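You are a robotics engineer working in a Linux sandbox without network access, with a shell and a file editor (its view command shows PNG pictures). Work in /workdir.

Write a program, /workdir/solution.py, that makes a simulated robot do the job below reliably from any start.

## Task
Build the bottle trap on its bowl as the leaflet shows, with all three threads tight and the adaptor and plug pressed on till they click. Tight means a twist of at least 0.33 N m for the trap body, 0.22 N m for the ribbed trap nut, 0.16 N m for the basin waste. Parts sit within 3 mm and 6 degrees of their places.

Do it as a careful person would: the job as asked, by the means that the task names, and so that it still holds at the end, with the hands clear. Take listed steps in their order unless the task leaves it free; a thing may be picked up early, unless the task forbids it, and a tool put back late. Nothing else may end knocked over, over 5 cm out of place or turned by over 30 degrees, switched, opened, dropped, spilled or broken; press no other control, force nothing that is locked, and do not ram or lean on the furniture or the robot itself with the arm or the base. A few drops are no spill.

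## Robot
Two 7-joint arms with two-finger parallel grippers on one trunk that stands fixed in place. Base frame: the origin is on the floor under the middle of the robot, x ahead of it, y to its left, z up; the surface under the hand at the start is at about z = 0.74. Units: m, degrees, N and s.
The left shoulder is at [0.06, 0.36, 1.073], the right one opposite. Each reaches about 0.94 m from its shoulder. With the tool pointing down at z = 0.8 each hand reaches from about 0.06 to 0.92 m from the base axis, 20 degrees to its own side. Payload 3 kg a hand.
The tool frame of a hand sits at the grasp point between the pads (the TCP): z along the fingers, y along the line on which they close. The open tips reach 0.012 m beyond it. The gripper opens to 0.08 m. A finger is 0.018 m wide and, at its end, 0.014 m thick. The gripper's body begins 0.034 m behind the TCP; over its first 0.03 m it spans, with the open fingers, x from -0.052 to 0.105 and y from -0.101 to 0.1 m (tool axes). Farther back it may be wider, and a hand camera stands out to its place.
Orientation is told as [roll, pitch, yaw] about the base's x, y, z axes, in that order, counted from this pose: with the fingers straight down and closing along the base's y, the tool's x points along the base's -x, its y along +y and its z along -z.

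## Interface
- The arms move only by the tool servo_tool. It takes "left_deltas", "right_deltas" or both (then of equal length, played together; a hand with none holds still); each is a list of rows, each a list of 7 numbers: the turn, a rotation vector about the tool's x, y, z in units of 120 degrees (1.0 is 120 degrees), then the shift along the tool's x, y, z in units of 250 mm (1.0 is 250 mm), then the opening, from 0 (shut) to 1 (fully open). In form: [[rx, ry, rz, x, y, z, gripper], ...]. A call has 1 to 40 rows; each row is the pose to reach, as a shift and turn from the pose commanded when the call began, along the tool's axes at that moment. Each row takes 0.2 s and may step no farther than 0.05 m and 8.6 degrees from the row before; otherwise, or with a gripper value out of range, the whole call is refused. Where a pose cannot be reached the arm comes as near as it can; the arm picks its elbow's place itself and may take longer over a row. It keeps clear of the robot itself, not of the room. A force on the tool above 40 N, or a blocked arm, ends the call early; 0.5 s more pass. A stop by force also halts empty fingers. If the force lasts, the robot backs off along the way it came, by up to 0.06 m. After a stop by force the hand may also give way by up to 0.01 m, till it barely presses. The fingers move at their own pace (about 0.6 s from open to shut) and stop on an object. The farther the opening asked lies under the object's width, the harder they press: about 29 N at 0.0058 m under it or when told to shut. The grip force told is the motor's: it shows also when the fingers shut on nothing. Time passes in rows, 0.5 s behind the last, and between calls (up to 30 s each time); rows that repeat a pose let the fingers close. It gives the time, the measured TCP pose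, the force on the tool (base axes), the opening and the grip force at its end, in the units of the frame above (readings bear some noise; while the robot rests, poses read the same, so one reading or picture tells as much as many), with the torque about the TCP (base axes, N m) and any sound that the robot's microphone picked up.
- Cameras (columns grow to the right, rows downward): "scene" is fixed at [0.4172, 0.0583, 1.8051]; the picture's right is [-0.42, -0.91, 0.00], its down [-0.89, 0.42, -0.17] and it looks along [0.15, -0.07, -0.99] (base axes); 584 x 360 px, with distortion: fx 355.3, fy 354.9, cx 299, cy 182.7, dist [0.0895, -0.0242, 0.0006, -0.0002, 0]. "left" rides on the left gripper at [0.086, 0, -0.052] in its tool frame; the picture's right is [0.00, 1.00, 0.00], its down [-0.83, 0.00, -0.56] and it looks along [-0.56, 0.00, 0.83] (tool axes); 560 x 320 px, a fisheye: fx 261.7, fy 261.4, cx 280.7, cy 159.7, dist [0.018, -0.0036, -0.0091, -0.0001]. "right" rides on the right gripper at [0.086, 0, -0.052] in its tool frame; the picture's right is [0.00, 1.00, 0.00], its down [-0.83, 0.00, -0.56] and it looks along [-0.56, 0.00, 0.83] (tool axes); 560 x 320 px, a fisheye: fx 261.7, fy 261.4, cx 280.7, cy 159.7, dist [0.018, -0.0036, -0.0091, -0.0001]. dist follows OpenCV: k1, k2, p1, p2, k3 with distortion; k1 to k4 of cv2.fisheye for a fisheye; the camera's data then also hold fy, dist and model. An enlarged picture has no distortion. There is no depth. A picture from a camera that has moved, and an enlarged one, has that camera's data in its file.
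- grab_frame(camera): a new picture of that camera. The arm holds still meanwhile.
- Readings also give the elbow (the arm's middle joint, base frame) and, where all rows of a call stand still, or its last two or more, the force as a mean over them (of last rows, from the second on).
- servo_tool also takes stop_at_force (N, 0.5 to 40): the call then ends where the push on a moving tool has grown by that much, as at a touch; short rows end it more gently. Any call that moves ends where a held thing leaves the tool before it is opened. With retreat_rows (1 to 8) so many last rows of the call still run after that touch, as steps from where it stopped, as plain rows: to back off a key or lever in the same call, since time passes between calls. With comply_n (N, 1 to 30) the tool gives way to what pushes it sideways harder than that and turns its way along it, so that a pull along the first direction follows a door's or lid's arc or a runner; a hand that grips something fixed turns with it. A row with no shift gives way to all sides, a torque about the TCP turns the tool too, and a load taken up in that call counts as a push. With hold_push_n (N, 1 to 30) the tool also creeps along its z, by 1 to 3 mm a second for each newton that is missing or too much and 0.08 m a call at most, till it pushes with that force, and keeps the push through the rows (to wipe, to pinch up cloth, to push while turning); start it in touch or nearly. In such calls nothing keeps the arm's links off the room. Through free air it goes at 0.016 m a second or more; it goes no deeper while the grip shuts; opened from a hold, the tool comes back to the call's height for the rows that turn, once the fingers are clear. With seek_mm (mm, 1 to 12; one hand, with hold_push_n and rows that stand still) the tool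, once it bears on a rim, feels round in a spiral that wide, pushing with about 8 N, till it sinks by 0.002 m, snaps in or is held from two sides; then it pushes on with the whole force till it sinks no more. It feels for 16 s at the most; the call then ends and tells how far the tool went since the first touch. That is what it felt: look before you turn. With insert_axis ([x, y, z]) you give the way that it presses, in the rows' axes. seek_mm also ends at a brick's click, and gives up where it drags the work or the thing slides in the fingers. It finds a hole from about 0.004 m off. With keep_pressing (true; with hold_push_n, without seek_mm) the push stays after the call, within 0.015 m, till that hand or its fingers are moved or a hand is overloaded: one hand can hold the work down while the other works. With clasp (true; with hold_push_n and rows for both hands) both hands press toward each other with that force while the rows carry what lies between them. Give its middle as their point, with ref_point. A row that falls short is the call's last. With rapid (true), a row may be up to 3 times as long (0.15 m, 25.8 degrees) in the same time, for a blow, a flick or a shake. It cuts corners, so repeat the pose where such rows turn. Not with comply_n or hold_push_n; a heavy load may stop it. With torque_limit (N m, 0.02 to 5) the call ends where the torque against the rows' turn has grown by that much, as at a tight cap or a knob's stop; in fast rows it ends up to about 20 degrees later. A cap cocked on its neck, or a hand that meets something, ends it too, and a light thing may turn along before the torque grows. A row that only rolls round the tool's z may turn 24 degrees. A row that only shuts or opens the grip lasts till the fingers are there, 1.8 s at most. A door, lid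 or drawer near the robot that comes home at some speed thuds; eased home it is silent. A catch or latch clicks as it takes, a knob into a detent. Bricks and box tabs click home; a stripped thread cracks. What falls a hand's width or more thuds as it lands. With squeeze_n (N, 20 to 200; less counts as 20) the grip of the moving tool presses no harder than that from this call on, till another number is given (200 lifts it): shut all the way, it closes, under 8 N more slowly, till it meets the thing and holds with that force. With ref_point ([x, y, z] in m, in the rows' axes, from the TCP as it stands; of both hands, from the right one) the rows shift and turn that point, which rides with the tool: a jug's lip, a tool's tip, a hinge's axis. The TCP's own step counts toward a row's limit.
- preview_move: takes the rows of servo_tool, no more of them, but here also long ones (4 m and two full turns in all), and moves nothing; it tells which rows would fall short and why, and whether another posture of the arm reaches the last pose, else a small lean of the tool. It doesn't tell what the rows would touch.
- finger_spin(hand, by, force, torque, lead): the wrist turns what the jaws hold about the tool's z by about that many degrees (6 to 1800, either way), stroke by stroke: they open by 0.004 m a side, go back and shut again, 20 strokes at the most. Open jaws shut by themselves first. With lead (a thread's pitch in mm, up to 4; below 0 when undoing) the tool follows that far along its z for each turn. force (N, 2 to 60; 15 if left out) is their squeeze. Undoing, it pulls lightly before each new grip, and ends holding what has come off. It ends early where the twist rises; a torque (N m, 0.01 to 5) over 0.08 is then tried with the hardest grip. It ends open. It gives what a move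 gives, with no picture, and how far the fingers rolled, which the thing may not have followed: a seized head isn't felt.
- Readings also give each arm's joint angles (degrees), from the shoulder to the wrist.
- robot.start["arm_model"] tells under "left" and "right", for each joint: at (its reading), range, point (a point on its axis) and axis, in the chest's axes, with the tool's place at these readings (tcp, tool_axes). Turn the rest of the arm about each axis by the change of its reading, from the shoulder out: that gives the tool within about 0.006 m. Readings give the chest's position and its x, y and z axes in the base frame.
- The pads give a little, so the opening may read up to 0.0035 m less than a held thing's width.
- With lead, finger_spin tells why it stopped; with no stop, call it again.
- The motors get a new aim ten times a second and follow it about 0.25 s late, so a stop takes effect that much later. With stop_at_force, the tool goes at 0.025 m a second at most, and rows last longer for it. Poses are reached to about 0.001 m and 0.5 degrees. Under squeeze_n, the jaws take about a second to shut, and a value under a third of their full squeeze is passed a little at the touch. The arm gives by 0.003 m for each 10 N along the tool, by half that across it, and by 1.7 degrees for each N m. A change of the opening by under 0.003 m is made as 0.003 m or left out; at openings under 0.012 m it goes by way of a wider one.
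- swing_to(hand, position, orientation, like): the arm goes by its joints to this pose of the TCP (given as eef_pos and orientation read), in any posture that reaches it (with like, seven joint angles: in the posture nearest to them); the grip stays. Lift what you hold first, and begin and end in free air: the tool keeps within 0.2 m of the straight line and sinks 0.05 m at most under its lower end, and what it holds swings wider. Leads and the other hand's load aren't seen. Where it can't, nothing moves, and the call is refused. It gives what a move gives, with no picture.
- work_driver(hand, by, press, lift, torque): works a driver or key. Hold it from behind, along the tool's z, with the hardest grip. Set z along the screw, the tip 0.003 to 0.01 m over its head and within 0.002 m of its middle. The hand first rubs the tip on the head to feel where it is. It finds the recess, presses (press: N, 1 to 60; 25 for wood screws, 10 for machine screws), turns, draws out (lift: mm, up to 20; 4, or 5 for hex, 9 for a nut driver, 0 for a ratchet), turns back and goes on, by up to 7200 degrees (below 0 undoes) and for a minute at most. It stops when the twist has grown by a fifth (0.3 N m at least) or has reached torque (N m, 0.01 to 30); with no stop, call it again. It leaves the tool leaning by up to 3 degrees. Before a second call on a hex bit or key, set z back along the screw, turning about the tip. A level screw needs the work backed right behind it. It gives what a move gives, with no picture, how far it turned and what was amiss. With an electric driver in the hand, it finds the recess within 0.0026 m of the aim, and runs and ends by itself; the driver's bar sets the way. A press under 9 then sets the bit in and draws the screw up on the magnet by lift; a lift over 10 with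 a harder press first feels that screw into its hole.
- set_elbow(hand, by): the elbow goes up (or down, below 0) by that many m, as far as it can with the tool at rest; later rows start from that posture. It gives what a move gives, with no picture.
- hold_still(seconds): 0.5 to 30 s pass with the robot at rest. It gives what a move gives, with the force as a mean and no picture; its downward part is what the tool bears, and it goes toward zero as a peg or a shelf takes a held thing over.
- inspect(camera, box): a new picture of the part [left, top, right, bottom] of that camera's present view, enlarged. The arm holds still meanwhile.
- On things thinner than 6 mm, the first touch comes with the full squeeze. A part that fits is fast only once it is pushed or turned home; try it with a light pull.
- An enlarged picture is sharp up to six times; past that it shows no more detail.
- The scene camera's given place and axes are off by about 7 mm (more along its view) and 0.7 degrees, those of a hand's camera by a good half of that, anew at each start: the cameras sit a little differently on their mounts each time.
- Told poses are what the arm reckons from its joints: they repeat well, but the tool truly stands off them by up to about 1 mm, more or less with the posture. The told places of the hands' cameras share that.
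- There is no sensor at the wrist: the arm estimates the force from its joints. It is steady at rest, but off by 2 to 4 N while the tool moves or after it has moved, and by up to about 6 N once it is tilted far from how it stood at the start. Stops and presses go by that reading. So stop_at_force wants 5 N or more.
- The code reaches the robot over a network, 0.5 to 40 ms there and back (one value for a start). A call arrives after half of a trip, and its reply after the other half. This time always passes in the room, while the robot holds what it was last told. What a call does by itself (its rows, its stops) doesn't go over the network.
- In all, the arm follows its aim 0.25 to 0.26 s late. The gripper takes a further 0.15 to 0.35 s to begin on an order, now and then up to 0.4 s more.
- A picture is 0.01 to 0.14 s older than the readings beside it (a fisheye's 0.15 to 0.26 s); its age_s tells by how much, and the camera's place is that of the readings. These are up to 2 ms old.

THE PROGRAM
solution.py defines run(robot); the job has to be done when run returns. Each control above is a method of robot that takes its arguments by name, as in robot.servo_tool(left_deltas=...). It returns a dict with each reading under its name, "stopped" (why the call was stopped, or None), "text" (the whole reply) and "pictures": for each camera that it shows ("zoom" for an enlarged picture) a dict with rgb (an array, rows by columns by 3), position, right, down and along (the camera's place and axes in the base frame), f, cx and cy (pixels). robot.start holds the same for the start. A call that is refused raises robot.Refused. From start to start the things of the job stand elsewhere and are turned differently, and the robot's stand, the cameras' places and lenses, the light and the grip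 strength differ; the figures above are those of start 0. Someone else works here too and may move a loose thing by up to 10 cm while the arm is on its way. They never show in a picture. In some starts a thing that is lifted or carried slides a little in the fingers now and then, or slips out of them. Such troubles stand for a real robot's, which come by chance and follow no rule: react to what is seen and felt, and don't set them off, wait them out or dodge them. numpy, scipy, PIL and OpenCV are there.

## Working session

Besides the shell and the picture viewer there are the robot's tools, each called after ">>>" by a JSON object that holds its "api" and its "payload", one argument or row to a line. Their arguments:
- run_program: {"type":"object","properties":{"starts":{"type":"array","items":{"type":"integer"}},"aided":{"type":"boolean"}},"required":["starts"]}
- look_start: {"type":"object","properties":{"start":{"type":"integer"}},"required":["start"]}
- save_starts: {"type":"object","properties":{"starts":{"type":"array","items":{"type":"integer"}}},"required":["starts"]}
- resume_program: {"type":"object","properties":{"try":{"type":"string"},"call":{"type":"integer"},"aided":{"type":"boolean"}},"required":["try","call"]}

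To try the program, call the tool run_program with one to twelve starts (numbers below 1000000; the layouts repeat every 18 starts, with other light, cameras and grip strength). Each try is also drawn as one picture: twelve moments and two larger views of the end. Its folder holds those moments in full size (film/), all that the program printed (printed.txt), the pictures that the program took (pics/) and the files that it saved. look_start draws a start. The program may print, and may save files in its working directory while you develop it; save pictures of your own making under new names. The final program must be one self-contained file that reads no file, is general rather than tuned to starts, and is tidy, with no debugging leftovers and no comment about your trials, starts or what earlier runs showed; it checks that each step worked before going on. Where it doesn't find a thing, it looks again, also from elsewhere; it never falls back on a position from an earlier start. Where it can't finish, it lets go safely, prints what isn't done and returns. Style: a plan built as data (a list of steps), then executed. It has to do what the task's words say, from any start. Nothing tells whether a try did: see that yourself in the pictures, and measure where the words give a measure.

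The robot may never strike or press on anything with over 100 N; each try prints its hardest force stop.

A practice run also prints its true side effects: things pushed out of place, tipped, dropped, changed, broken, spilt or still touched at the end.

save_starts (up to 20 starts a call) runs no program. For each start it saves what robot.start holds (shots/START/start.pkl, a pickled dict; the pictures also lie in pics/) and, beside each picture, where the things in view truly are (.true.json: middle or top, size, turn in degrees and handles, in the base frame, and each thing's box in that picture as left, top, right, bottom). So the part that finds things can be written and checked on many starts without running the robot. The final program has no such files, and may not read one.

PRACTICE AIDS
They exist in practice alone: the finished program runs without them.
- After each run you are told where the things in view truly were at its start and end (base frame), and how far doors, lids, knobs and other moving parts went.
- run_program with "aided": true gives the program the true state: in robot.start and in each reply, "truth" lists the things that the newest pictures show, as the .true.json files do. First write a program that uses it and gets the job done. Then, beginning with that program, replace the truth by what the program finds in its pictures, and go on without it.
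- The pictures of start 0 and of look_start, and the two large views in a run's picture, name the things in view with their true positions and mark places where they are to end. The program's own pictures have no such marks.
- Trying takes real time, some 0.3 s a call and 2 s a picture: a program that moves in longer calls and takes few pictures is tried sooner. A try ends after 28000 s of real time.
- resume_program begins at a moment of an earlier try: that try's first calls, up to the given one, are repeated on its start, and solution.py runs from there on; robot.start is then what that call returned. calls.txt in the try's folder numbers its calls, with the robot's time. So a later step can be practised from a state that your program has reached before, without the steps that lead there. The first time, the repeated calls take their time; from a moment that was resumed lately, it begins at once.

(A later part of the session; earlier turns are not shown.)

View /workdir/view/pe.png

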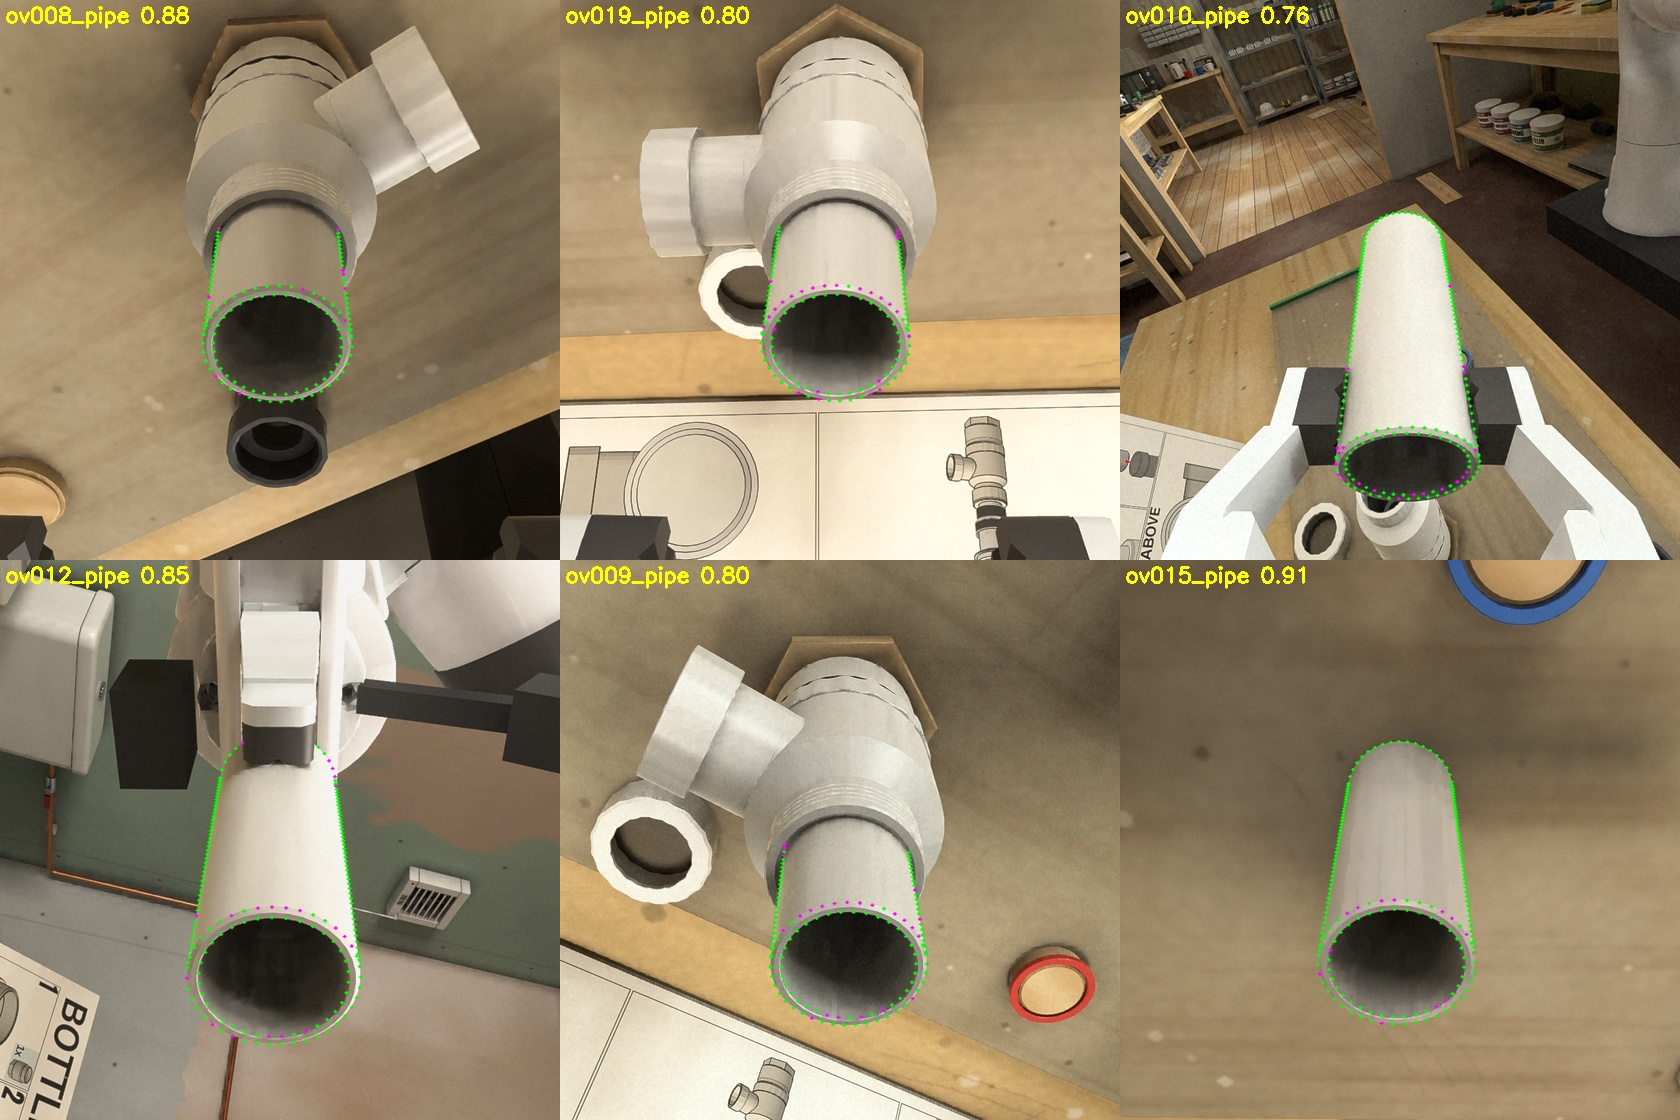

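```bash
cd /workdir && cat src/e_bench.py; grep -n "adaptor" runs/039_start230/log.txt | grep -E "ov|done" | sed 's/ true \[.*ft/ ft/' | cut -c1-150 | head -12
```

```text
# ---------------------------------------------------------------- the bench

class Relief:
    """The heights of all that stands on the table. What is clear of it can go straight up and down."""
    CELL, CORNER, SIZE = 2 * MM, (0.1, -0.9), (600, 900)

    def __init__(self, points, floor):
        self.heights, self.grown = np.full(self.SIZE, floor, np.float32), {}
        np.maximum.at(self.heights, self.cells(points), np.float32(points[:, 2]))

    def cells(self, points):
        return tuple(np.clip((points[..., k] - self.CORNER[k]) / self.CELL, 0, self.SIZE[k] - 1).astype(int) for k in (0, 1))

    def height(self, points, margin):
        """The greatest height within that margin of each point."""
        size = 2 * round(margin / self.CELL) + 1
        if size not in self.grown:
            self.grown[size] = cv2.dilate(self.heights, cv2.getStructuringElement(cv2.MORPH_ELLIPSE, (size, size)))
        return self.grown[size][self.cells(points)]

    def clearance(self, poses, points, margin):
        """For each pose, how far these points of the tool could still sink."""
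        clouds = (apply(pose, points) for pose in poses)
        return np.array([(cloud[:, 2] - self.height(cloud, margin)).min() for cloud in clouds])


class Bench:
    """Where all things stand. poses has the parts that are found and in no hand, and hints the places where
    the others were last known. stack names the parts that are mounted, clicked those that have snapped home,
    and toppled those that have lain on their side."""

    def __init__(self):
        self.board = self.leaflet = None
        self.poses, self.hints, self.stack, self.clicked, self.toppled = {}, {}, {"bowl"}, set(), set()

    def note(self, name, pose, straight=4):
        """Take down a loose part's pose. One within so many degrees of straight is set level on what is under it."""
        shape = PARTS[name].shape
        slant = min(tilt(pose), 180 - tilt(pose))
        if slant > 45:
            self.toppled.add(name)
        if slant < straight:
            x, y, z = apply(pose, shape.middle)
            ground = self.ground(np.array([x, y, z])) + shape.height / 2
            middle = shift(x, y, ground if z - ground < 6 * MM else z) @ (DOWN if tilt(pose) > 90 else np.eye(4))
            pose = aligned(pose, middle @ shift(*-shape.middle))
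        self.poses[name] = pose

    def ground(self, point):
        """The height of the peg, the board or the table under a point."""
        local = apply(inverse(self.board), point)[:2]
        if any(length(local - peg.place[:2, 3]) < 0.012 for peg in PEGS):
            return self.board[2, 3] + 9 * MM
        return self.board[2, 3] if BOARD.solids[0].contains(np.r_[local, -MM]) else TABLE

    def mount(self, name, height):
        """Take down a part as mounted: upright and, if it is about there, with its foot at that height (mm)."""
        self.poses[name] = upright(self.poses[name], PARTS[name].shape.middle)
        if abs(height - self.height(name)) < 4:
            self.poses[name] = raised(self.poses[name], (height - self.height(name)) * MM)
        self.stack.add(name)

    def lose(self, name, pose):
        self.poses.pop(name, None)
        self.stack.discard(name)
        self.hints[name] = moved_to(self.board, [*pose[:2, 3], self.board[2, 3]])

    def loose(self):
        return [name for name in self.poses if name not in self.stack]

    def middle(self, name):
        return apply(self.poses[name], PARTS[name].shape.middle)

    def skin(self, name):
        return apply(self.poses[name], PARTS[name].shape.skin)

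    def top(self, names):
        return max([self.skin(name)[:, 2].max() for name in names], default=TABLE + 0.04)

    def height(self, name):
        """How high a part's foot is above the bowl's, in mm."""
        return (self.poses[name] - self.board)[2, 3] / MM

    def seat(self, onto, height):
        """The level pose over a mounted part, that many mm above the bowl's foot."""
        return moved_to(self.board, [*self.poses[onto][:2, 3], self.board[2, 3] + height * MM])

    def on_trap(self, pose, reach=0.02):
        return pose is not None and length((pose - self.board)[:2, 3]) < reach

    def on_peg(self, name):
        return tilt(self.poses[name]) < 4 and self.ground(self.middle(name)) > self.board[2, 3]

    def covers(self, name, point):
        """The other parts that may hide some of what is at this point."""
        return [(PARTS[other].shape, pose) for other, pose in self.poses.items()
                if other != name and length((self.middle(other) - point)[:2]) < 0.12]

    def wood(self):
        return apply(self.board, lattice(span(-0.17, 0.1, 0.015), span(-0.41, 0.41, 0.015), [0]))

    def taken(self, point):
        """Whether the leaflet or a known part is at this point."""
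        x, y, _ = apply(inverse(self.leaflet), point)
        return (x > 0 and abs(y) < 0.21) or any(length(self.middle(name) - point) < 0.025 for name in self.poses)

    def relief(self, without=(), floor=TABLE, more=()):
        points = [self.skin(name) for name in self.poses if name not in without] + [np.zeros((1, 3)), *more]
        if self.board is not None:
            points += [apply(self.board, thing.skin) for thing in (BOARD, SOCKET, *PEGS)] + [apply(self.leaflet, LEAFLET.skin)]
        return Relief(np.vstack(points), floor)

    def free_spot(self, side):
        """A level pose on a bare stretch of the board, well off the bowl, handy for both arms and more so on that side."""
        spots = lattice(span(-0.135, 0.03, 0.015), span(-0.36, 0.36, 0.015), [0])
        spots = apply(self.board, spots[length(spots) > 0.16])
        relief = self.relief()
        crowding = sum(weight * (relief.height(spots, margin) > self.board[2, 3] + height) for margin, height, weight in (
            (0.036, MM, 1), (0.05, MM, 0.3), (0.064, 0.015, 0.2), (0.09, 0.03, 0.1), (0.12, 0.03, 0.1)))
        return shift(*spots[np.argmin(crowding + length(spots - [0.45, 0.1 * side, TABLE]))])


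@dataclass
class Grip:
    """A way to take a part: at a band (radius, height in mm), closing along the direction across, with the
    fingers leaning off the part's axis. A pinch takes a ring's wall, that many mm off its middle."""
    band: tuple
    across: np.ndarray
    lean: float = 0
    pinch: float = 0

    @property
    def opening(self):
        return (14 if self.pinch else max(2 * self.band[0] + 16, 58)) * MM

    def on(self, pose):
        """The tool's pose for a part at this pose."""
        axis, frame = pose[:3, 2], pose.copy()
        ahead = unit(np.cross(self.across, axis))
        frame[:3, :2] = np.c_[ahead, np.cross(axis, ahead)]
        frame = frame @ shift(0, self.pinch * MM, self.band[1] * MM)
        if self.pinch:
            frame = aligned(frame, shift(*frame[:3, 3]))
        return frame @ turn("y", self.lean) @ DOWN @ shift(0, 0, -4 * MM)

    def held(self):
        """The pose of a part that is held so, in the tool's frame."""
        return inverse(replace(self, across=np.eye(3)[1]).on(np.eye(4)))

    def suits(self, pose):
        """Whether it comes from above, closes across a lying part, and pinches a slanted ring at its high side."""
        slope, slant = self.across @ pose[:3, 2], length(pose[:2, 2])
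        if self.pinch:
            return pose[2, 2] > 0.5 and np.sign(self.pinch) * slope < 1e-6 - 0.95 * slant
        return (slant < 0.6 or abs(slope) < 0.14) and tilt(self.on(pose)) > 110

    def awkwardness(self, pose):
        return (((self.lean + 90) % 180 - 90) ** 2 + (180 - tilt(self.on(pose))) ** 2) / 500
387:[309 828s] ov077_adaptor share 0.78 moved [-0.2 -0.2 -0.2] err [-0.1 -0.  -0.7] tilt 1/0 ft [0.752, 0.788]
393:[315 840s] ov078_adaptor share 0.62 moved [-0.4  0.9  0.2] err [-0.5  0.7 -0.3] tilt 1/0 ft [0.947, 0.983]
394:[315 840s] ov079_adaptor share 0.64 moved [ 0.   0.5 -0.1] err [-0.1  0.3 -0.5] tilt 1/0 ft [0.947, 0.983]
401:[321 850s] ov081_adaptor share 0.75 moved [  0.2  -0.3 -12.1] err [ 0.5 -0.2 -1.6] tilt 1/0 ft [0.89, 0.926]
407:[325 864s] ov082_adaptor share 0.76 moved [-0.5 -0.5  1.4] err [ 0.1 -0.7 -0.2] tilt 0/0 ft [0.89, 0.926]
414:[332 877s] ov083_adaptor share 0.74 moved [0.3 0.  0.2] err [-0.7  0.3 -0.1] tilt 0/0 ft [0.89, 0.926]
419:[335 884s] ov084_adaptor share 0.74 moved [-0.  -0.  -0.1] err [-0.5  0.4 -0.1] tilt 1/0 ft [0.89, 0.926]
425:[341 897s] ov085_adaptor share 0.75 moved [-0.2 -0.1 -0.1] err [-0.6  0.4 -0.2] tilt 1/0 ft [0.89, 0.926]
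430:[344 903s] ov086_adaptor share 0.71 moved [ 0.1 -0.3  0.3] err [-0.5  0.1  0. ] tilt 0/0 ft [0.89, 0.926]
436:[350 916s] ov087_adaptor share 0.75 moved [ 0.   0.1 -0.4] err [-0.5  0.4 -0.3] tilt 1/0 ft [0.89, 0.926]
441:[353 923s] ov088_adaptor share 0.73 moved [ 0.2 -0.4 -0.1] err [-0.3  0.  -0.5] tilt 0/0 ft [0.89, 0.926]
447:[359 936s] ov089_adaptor share 0.76 moved [-0.   0.1  0.1] err [-0.4  0.3 -0.3] tilt 1/0 ft [0.89, 0.926]
```

```bash
cd /workdir && cat src/d_arms.py; cat dev/tail.py
```

```text
# ---------------------------------------------------------------- the arms

LENS = np.array([0.086, 0, -0.052])
WIDEST = 0.08
HAND = np.vstack([Box(low, high, grain=8).skin for low, high in (
    ((-23, -101, -112), (23, 101, -34)), ((-54, -18, -84), (-23, 18, -46)), ((74, -18, -88), (113, 18, -48)),
    ((23, -18, -104), (85, 18, -72)), ((-40, -100, -160), (40, 100, -112)), ((-50, -50, -260), (50, 50, -112)))])


class Mishap(Exception):
    """Something did not go as meant; the step may try again."""


class Drop(Mishap):
    def __init__(self, name, pose):
        super().__init__(f"the {PARTS[name].title} slipped out of the fingers")
        self.name, self.pose = name, pose


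@lru_cache(maxsize=None)
def fingers(millimetres):
    """The fingers at that opening, in the tool's frame."""
    half = millimetres / 2
    return Shape(*(Box((-width, half, low), (width, half + thick, high), place=turn("z", side))
                   for side in (0, 180)
                   for width, thick, low, high in ((6, 12, 9, 12), (9, 15, -3, 9), (10, 20, -15, -3), (11, 26, -34, -15))))


def gripper(opening):
    return np.vstack([HAND, fingers(round(opening / MM)).skin])


class Linkage:
    """An arm's joints, to tell beforehand which poses it reaches and how easily."""
    SEEDS = np.radians([[0, 20, 0, 120, roll, 50, spin] for roll in (-100, 0, 100) for spin in (-150, -45, 60)])

    def __init__(self, model, chest):
        self.rest, (self.low, self.high) = np.radians(model["at"]), np.radians(model["range"]).T
        self.points, self.axes = apply(chest, np.array(model["point"])), unit(np.array(model["axis"])) @ chest[:3, :3].T
        self.tool = np.eye(4)
        self.tool[:3] = chest[:3] @ np.r_[np.c_[np.transpose(model["tool_axes"]), model["tcp"]], [[0, 0, 0, 1]]]

    def forward(self, joints):
        """For each posture the tool's pose, and each joint's place and axis."""
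        turned, moved = np.tile(np.eye(3), (len(joints), 1, 1)), np.zeros((len(joints), 3))
        places, axes = [], []
        for point, axis, angles in zip(self.points, self.axes, (joints - self.rest).T):
            places.append(moved + turned @ point)
            axes.append(turned @ axis)
            turned = turned @ Rotation.from_rotvec(angles[:, None] * axis).as_matrix()
            moved = places[-1] - turned @ point
        poses = np.tile(np.eye(4), (len(joints), 1, 1))
        poses[:, :3, :3], poses[:, :3, 3] = turned, moved
        return poses @ self.tool, np.stack(places, 1), np.stack(axes, 1)

    def solve(self, goals):
        """For each goal a posture with the elbow up, and its strain: infinite where there is none."""
        joints, goals = np.tile(self.SEEDS, (len(goals), 1)), np.repeat(goals, len(self.SEEDS), 0)
        for left in range(36, 0, -1):
            poses, places, axes = self.forward(joints)
            miss = np.c_[goals[:, :3, 3] - poses[:, :3, 3],
                         0.3 * Rotation.from_matrix(goals[:, :3, :3] @ poses[:, :3, :3].transpose(0, 2, 1)).as_rotvec()]
            slopes = np.concatenate([np.cross(axes, poses[:, None, :3, 3] - places), 0.3 * axes], 2)
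            wish = 0.5 * (np.maximum(self.low + 0.3 - joints, 0) - np.maximum(joints - self.high + 0.3, 0))
            wish[:, 2] -= 0.3 * joints[:, 2]
            wish *= left > 5
            rest = (miss - (wish[:, None] @ slopes)[:, 0])[..., None]
            step = wish + (slopes @ np.linalg.solve(slopes.transpose(0, 2, 1) @ slopes + 2e-4 * np.eye(6), rest))[..., 0]
            joints = np.clip(joints + step / np.maximum(1, np.abs(step).max(1, keepdims=True) / 0.4), self.low, self.high)
        room = np.degrees(np.minimum(joints - self.low, self.high - joints))
        stretch = length(places[:, 5] - places[:, 1])
        strain = (np.maximum(0, 40 - np.delete(room, 3, 1)).sum(1) / 20 + np.maximum(0, stretch - 0.64) / 0.04
                  + np.maximum(0, 0.45 - joints[:, 5]) * 5 + 0.3 * np.abs(joints[:, 4]) + np.abs(joints[:, 2]))
        strain[(length(miss) > MM) | (room.min(1) < 12) | (stretch > 0.712)] = np.inf
        best = strain.reshape(-1, len(self.SEEDS)).argmin(1) + np.arange(0, len(goals), len(self.SEEDS))
        return joints[best], strain[best]


@dataclass
class Load:
    """A part in the fingers: its pose in the tool's frame, the opening that it leaves, and where it was taken."""
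    name: str
    pose: np.ndarray
    width: float
    taken: np.ndarray

    @property
    def pinched(self):
        return self.width < 0.01

    @property
    def opening(self):
        """The opening that lets it go."""
        return 0.012 if self.pinched else self.width + 0.016


class Arm:
    """One arm's controls. pose is the measured pose of its tool, aim the commanded one."""

    def __init__(self, robot, side):
        self.robot, self.side, self.sign = robot, side, 1 if side == "left" else -1
        chest = shift(*robot.start["chest position"])
        chest[:3, :3] = np.transpose(robot.start["chest axes"])
        self.linkage = Linkage(robot.start["arm_model"][side], chest)
        self.camera, self.load, self.engaged = Camera(np.zeros(6)), None, False
        self.home = shift(0.36, 0.56 * self.sign, 1.15) @ turn("z", 30 * self.sign) @ DOWN
        self.read(robot.start)
        self.aim, self.opening = self.pose, min(self.width, WIDEST)

    def read(self, reply):
        self.pose = shift(*reply[f"{self.side}_eef_pos"]) @ turn("xyz", reply[f"{self.side}_orientation"]) @ DOWN
        self.joints, self.width = np.radians(reply[f"{self.side}_joint angles"]), reply[f"{self.side}_width"]
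        self.twist = np.dot(reply[f"{self.side}_torque"], self.pose[:3, 2])
        self.squeeze = reply[f"{self.side}_gripper_force"]

    def call(self, control, **arguments):
        try:
            reply = getattr(self.robot, control)(**arguments)
        except self.robot.Refused as refusal:
            raise Mishap(f"{control} was refused: {refusal}") from None
        if f"{self.side}_eef_pos" in reply:
            self.read(reply)
        return reply

    def check_load(self, reply):
        if self.load and ("left the tool" in reply["text"] or self.width < 0.5 * self.load.width):
            load, self.load = self.load, None
            raise Drop(load.name, self.pose @ load.pose)

    def follow(self, poses, **options):
        """Play these poses as rows; gives the last reply."""
        for first in range(0, len(poses), 40):
            start, batch = self.aim, poses[first:first + 40]
            changes = [untwist(inverse(start) @ pose) for pose in batch]
            rows = [[*np.degrees(change[3:]) / 120, *change[:3] / 0.25, self.opening / WIDEST] for change in changes]
            reply = self.call("servo_tool", **{f"{self.side}_deltas": np.array(rows).tolist()}, **options)
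            self.aim = batch[-1]
            if "on the row's line" in reply["text"]:
                way = unit(batch[-1][:3, 3] - start[:3, 3])
                self.aim = moved_to(self.aim, start[:3, 3] + way * np.dot(self.pose[:3, 3] - start[:3, 3], way))
            elif reply["stopped"] or "out of reach" in reply["text"]:
                self.aim = self.pose
            self.check_load(reply)
            if self.aim is not batch[-1]:
                break
        return reply

    def rows_to(self, goal, step, start=None):
        start = self.aim if start is None else start
        distance, degrees = apart(start, goal)
        count = max(1, int(np.ceil(max(distance / step, degrees / 7))))
        return [between(start, goal, (k + 1) / count) for k in range(count)]

    def glide(self, poses):
        """Go through free air along these rows; tells whether the tool got there."""
        reply = self.follow(poses + poses[-1:])
        if reply["stopped"] and "reach" not in reply["stopped"]:
            raise Mishap(f"the {self.side} arm was stopped: {reply['stopped']}")
        if not near(self.pose, self.aim, MM, 0.7):
            self.aim = self.pose
        return near(self.pose, poses[-1], 5 * MM, 3)

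    def move(self, goal, step=0.03):
        if not self.glide(self.rows_to(goal, step)):
            raise Mishap(f"the {self.side} arm fell short")

    def swing(self, goal, joints):
        orientation = Rotation.from_matrix((goal @ DOWN)[:3, :3]).as_euler("xyz", degrees=True)
        reply = self.call("swing_to", hand=self.side, position=goal[:3, 3].tolist(), orientation=orientation.tolist(),
                          like=np.degrees(joints).tolist())
        self.aim = goal if near(self.pose, goal, MM, 0.7) else self.pose
        self.check_load(reply)

    def feel(self, goal, force=6, step=3 * MM):
        """Go straight toward the goal, slower at the end, till the tool meets that force; gives the reply."""
        last = between(goal, self.aim, min(1, 0.01 / max(apart(goal, self.aim)[0], MM)))
        return self.follow(self.rows_to(last, step) + self.rows_to(goal, min(step, 1.5 * MM), last), stop_at_force=force)

    def rise(self, height):
        self.move(raised(self.aim, height), 0.015)

    def set_jaws(self, opening, squeeze=200):
        if abs(opening - self.opening) > MM:
            self.opening, self.load = min(opening, WIDEST), None
            self.follow([self.aim] * (2 if opening else 3), squeeze_n=squeeze)

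    def spin(self, **arguments):
        reply = self.call("finger_spin", hand=self.side, **arguments)
        self.aim, self.opening = self.pose, min(self.width, WIDEST)
        wound, eased = self.linkage.forward(self.joints * [[1] * 7, [1] * 6 + [0.85]])[0]
        self.move(self.aim @ inverse(wound) @ eased)
        return reply

    def mean_twist(self):
        """The torque about the fingers' line, from the last reading and a new one."""
        last = self.twist
        self.call("hold_still", seconds=0.5)
        return (last + self.twist) / 2

    def viewpoint(self, point, distance, yaw, lean, slant):
        """The pose, leaning outward, that has the point that far from the camera and slant degrees off the fingers."""
        x, y, _ = point - self.linkage.points[1]
        return (shift(*point) @ turn("z", np.degrees(np.arctan2(y, x))) @ turn("y", -lean) @ turn("z", yaw) @ DOWN
                @ shift(*(-LENS - distance * turn("y", -slant)[:3, 2])))

    def look(self, point, radius):
        """An enlarged picture of what lies within that radius of the point."""
        x, y, z = apply(inverse(self.pose @ shift(*LENS) @ turn("y", -34.3)), point)
        lens = self.robot.start["pictures"][self.side]
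        size = np.array(lens["rgb"].shape[1::-1])
        centre = unit(np.array([y, -x])) * np.arctan2(np.hypot(x, y), z) * lens["f"] + (lens["cx"], lens["cy"])
        half = np.clip(lens["f"] * np.arctan(radius / length(np.array([x, y, z]))), 47, size[1] / 2 - 1)
        centre = np.clip(centre, half, size - half)
        box = np.r_[centre - half, centre + half].astype(int).tolist()
        return Picture(self.call("inspect", camera=self.side, box=box)["pictures"]["zoom"], self.camera)

    def look_wide(self):
        return Picture(self.call("grab_frame", camera=self.side)["pictures"][self.side], self.camera)
# ---------------------------------------------------------------- development only
import json, pickle, time, traceback
np.set_printoptions(suppress=True, linewidth=200, precision=1)
CFG = json.load(open('/workdir/dev/cfg.json'))
TRUE = dict(bowl='trap bowl', seal='bowl seal', dip='dip tube', body='trap body', pipe='inlet pipe', cone='cone seal', slip='slip ring', nut='ribbed trap nut', adaptor='waste adaptor', waste='basin waste', plug='click plug')
DEV = dict(calls=0, truth={}, clock=0, t0=time.time(), pics=0, shots=[])
LOG = None
def log(*a):
    global LOG
    LOG = LOG or open('log.txt', 'w'); print(f"[{DEV['calls']} {DEV['clock']:.0f}s]", *a, file=LOG, flush=True)
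def versus(name, pose):
    t = DEV['truth'].get(TRUE[name])
    if t is None: return f"at {apply(pose, PARTS[name].shape.middle) * 1e3} tilt {tilt(pose):.0f}"
    mid = apply(pose, PARTS[name].shape.middle + [0.014 * (name == 'body'), 0, 0])
    return f"err {(mid - t['centre']) * 1e3} tilt {tilt(pose):.0f}/{t['tilt']} true {np.array(t['centre']) * 1e3} yaw {t['yaw']} ft {t['foot_top_z']}"
_call = Arm.call
def call(self, control, **k):
    DEV['calls'] += 1
    try: r = _call(self, control, **k)
    except Mishap as m:
        DEV['calls'] -= 1; log('REFUSED', m); raise
    DEV['clock'] = r.get('clock', DEV['clock'])
    for t in r.get('truth', []): DEV['truth'][t['name']] = t
    x = ' | '.join(l for l in r['text'].split('\n') if not l.startswith(('left_', 'right_', 'clock', 'chest', 'left joints', 'right joints')))
    x = x.replace("the force on the tool changed by as much as was asked; the commanded pose now lies on the row's line, as far along as the tool got", 'TOUCH')
    s = self.side
    if control not in ('inspect', 'grab_frame'):
        log(f"  . {s[0]} {control[:5]}{len(k.get(s + '_deltas', []))} {self.pose[:3, 3] * 1e3} {np.array(r[s + '_orientation'])} w{self.width * 1e3:.1f} g{r[s + '_gripper_force']:.0f} F{np.array(r[s + '_contact_force'])} Tz{self.twist:.2f} q7 {np.degrees(self.joints[6]):.0f} {x[:260]}")
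    if control in ('inspect', 'grab_frame') and CFG.get('keep'):
        d = dict(list(r['pictures'].values())[0]); d['rgb'] = cv2.imencode('.png', d['rgb'])[1]
        DEV['shots'].append((DEV['calls'], s, d, self.camera.error.copy(), r.get('truth')))
    return r
Arm.call = call
_match = match
def match(shape, guesses, picture, covers, reach, doubt):
    share, pose = _match(shape, guesses, picture, covers, reach, doubt)
    name = next(n for n, p in PARTS.items() if p.shape is shape)
    DEV['pics'] += 1; tag = f"ov{DEV['pics']:03d}_{name}"
    log(f"{tag} share {share:.2f} moved {(pose - guesses[0])[:3, 3] * 1e3} {versus(name, pose)}")
    im = np.ascontiguousarray(picture.rgb[..., ::-1]); pts, _, _, hit = picture.pairs(shape, pose, covers, 0.5 * MM)
    for u, h in zip(picture.pixels(pts), hit): cv2.circle(im, tuple(np.round(u * 8).astype(int).tolist()), 9, (0, 255, 0) if h else (255, 0, 255), -1, cv2.LINE_AA, 3)
    cv2.putText(im, f"{tag} {share:.2f}", (5, 22), 0, 0.7, (0, 255, 255), 2); cv2.imwrite(tag + '.jpg', im)
    if CFG.get('keep'):
        names = {id(p.shape): n for n, p in PARTS.items()}
        DEV['shots'].append((DEV['calls'], 'match', tag, picture.told, picture.camera.error.copy(), guesses[:1], [(names.get(id(c)) or round(c.solids[0].low[1] * 2e3), p) for c, p in covers], len(guesses), len(reach), share, pose, DEV['truth'].get(TRUE[name])))
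    return share, pose
_hunt = hunt
def hunt(part, stances, *a):
    t = time.process_time(); found = _hunt(part, stances, *a); share, pose = (found + [(0, None)])[0]; name = next(n for n, p in PARTS.items() if p is part)
    log(f"hunt {name} x{len(stances)} {share:.2f} {time.process_time() - t:.0f}s", '' if pose is None else versus(name, pose), [round(f[0], 2) for f in found[1:3]])
    return found
_cal = Scout.calibrate
def cal(self, arm):
    _cal(self, arm); log('calibrated', arm.side, arm.camera.error * [1e3, 1e3, 1e3, 57.3, 57.3, 57.3], versus('bowl', self.bench.board), 'leaflet', self.bench.leaflet[:3, 3] * 1e3, (DEV['truth'].get('bottle trap leaflet') or {}).get('centre'))
Scout.calibrate = cal
_choose = Fitter.choose
def choose(self, name, seat=None, flipping=False, margin=ROOMY):
    c = _choose(self, name, seat, flipping, margin); log('choose', name, 'seat' * (seat is not None), 'flip' * flipping, 'tight' * (margin < ROOMY), c and (c[0].side, c[1].lean, c[1].pinch, c[1].across.round(2).tolist())); return c
Fitter.choose = choose
class Stop(Exception): pass
def wrap(cls):
    do = cls.do
    def run_step(self, fitter):
        k = PLAN.index(self)
        if DEV.pop('restore', None):
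            fitter.bench.__dict__.update(STATE['bench'])
            for arm, (error, aim, opening) in zip(fitter.arms, STATE['arms']): arm.camera.error = error
            exec(CFG.get('patch', ''), globals(), dict(fitter=fitter, bench=fitter.bench, step=self))
        if str(self) == CFG.get('stop'): raise Stop
        number = k + DEV.get('first', 0)
        log(f"=== {number} {self} (try {fitter.setbacks}) real {time.time() - DEV['t0']:.0f}s cpu {time.process_time():.0f}s")
        if not fitter.setbacks:
            start = fitter.arms[0].robot.start
            pickle.dump(dict(step=number, calls=DEV['calls'], truth=DEV['truth'], bench=fitter.bench.__dict__, arms=[(a.camera.error, a.aim, a.opening) for a in fitter.arms],
                             start=dict(arm_model=start['arm_model'], pictures={s: {**start['pictures'][s], 'rgb': np.broadcast_to(np.uint8(0), (320, 560, 1))} for s in ('left', 'right')})), open(f'state{number}.pkl', 'wb'))
        try:
            if self.name in CFG.get('aside', []) and not fitter.setbacks:
                log('ASIDE', self.name); fitter.put_aside(fitter.pick(self.name))
            do(self, fitter)
        except Mishap as m:
            log('MISHAP', m); DEV['mishaps'] = DEV.get('mishaps', 0) + 1
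            if DEV['mishaps'] >= CFG.get('mishaps', 99): print('MISHAP', self, m); raise Stop
            raise
        if self.name: log('done:', versus(self.name, fitter.bench.poses[self.name]))
    cls.do = run_step
for cls in (Survey, Clear, Put, Prove, Screw, Press): wrap(cls)
_run = run
def run(robot):
    global STATE
    if robot.start['clock'] > 5:
        CFG.update(CFG['resume'][min(CFG['resume'], key=lambda k: abs(float(k) - robot.start['clock']))])
        STATE = pickle.load(open('/workdir/runs/' + CFG['state'], 'rb')); del PLAN[:STATE['step']]
        robot.start.update(STATE['start']); DEV.update(restore=True, first=STATE['step'], calls=STATE['calls'], truth=STATE['truth'])
    for t in robot.start.get('truth', []): DEV['truth'][t['name']] = t
    try: _run(robot)
    except Stop: print('stopped early')
    except Exception: log(traceback.format_exc()); print(traceback.format_exc()[-900:])
    log(f"END real {time.time() - DEV['t0']:.0f}s cpu {time.process_time():.0f}s")
    if CFG.get('keep'): pickle.dump(DEV['shots'], open('shots.pkl', 'wb'))
```

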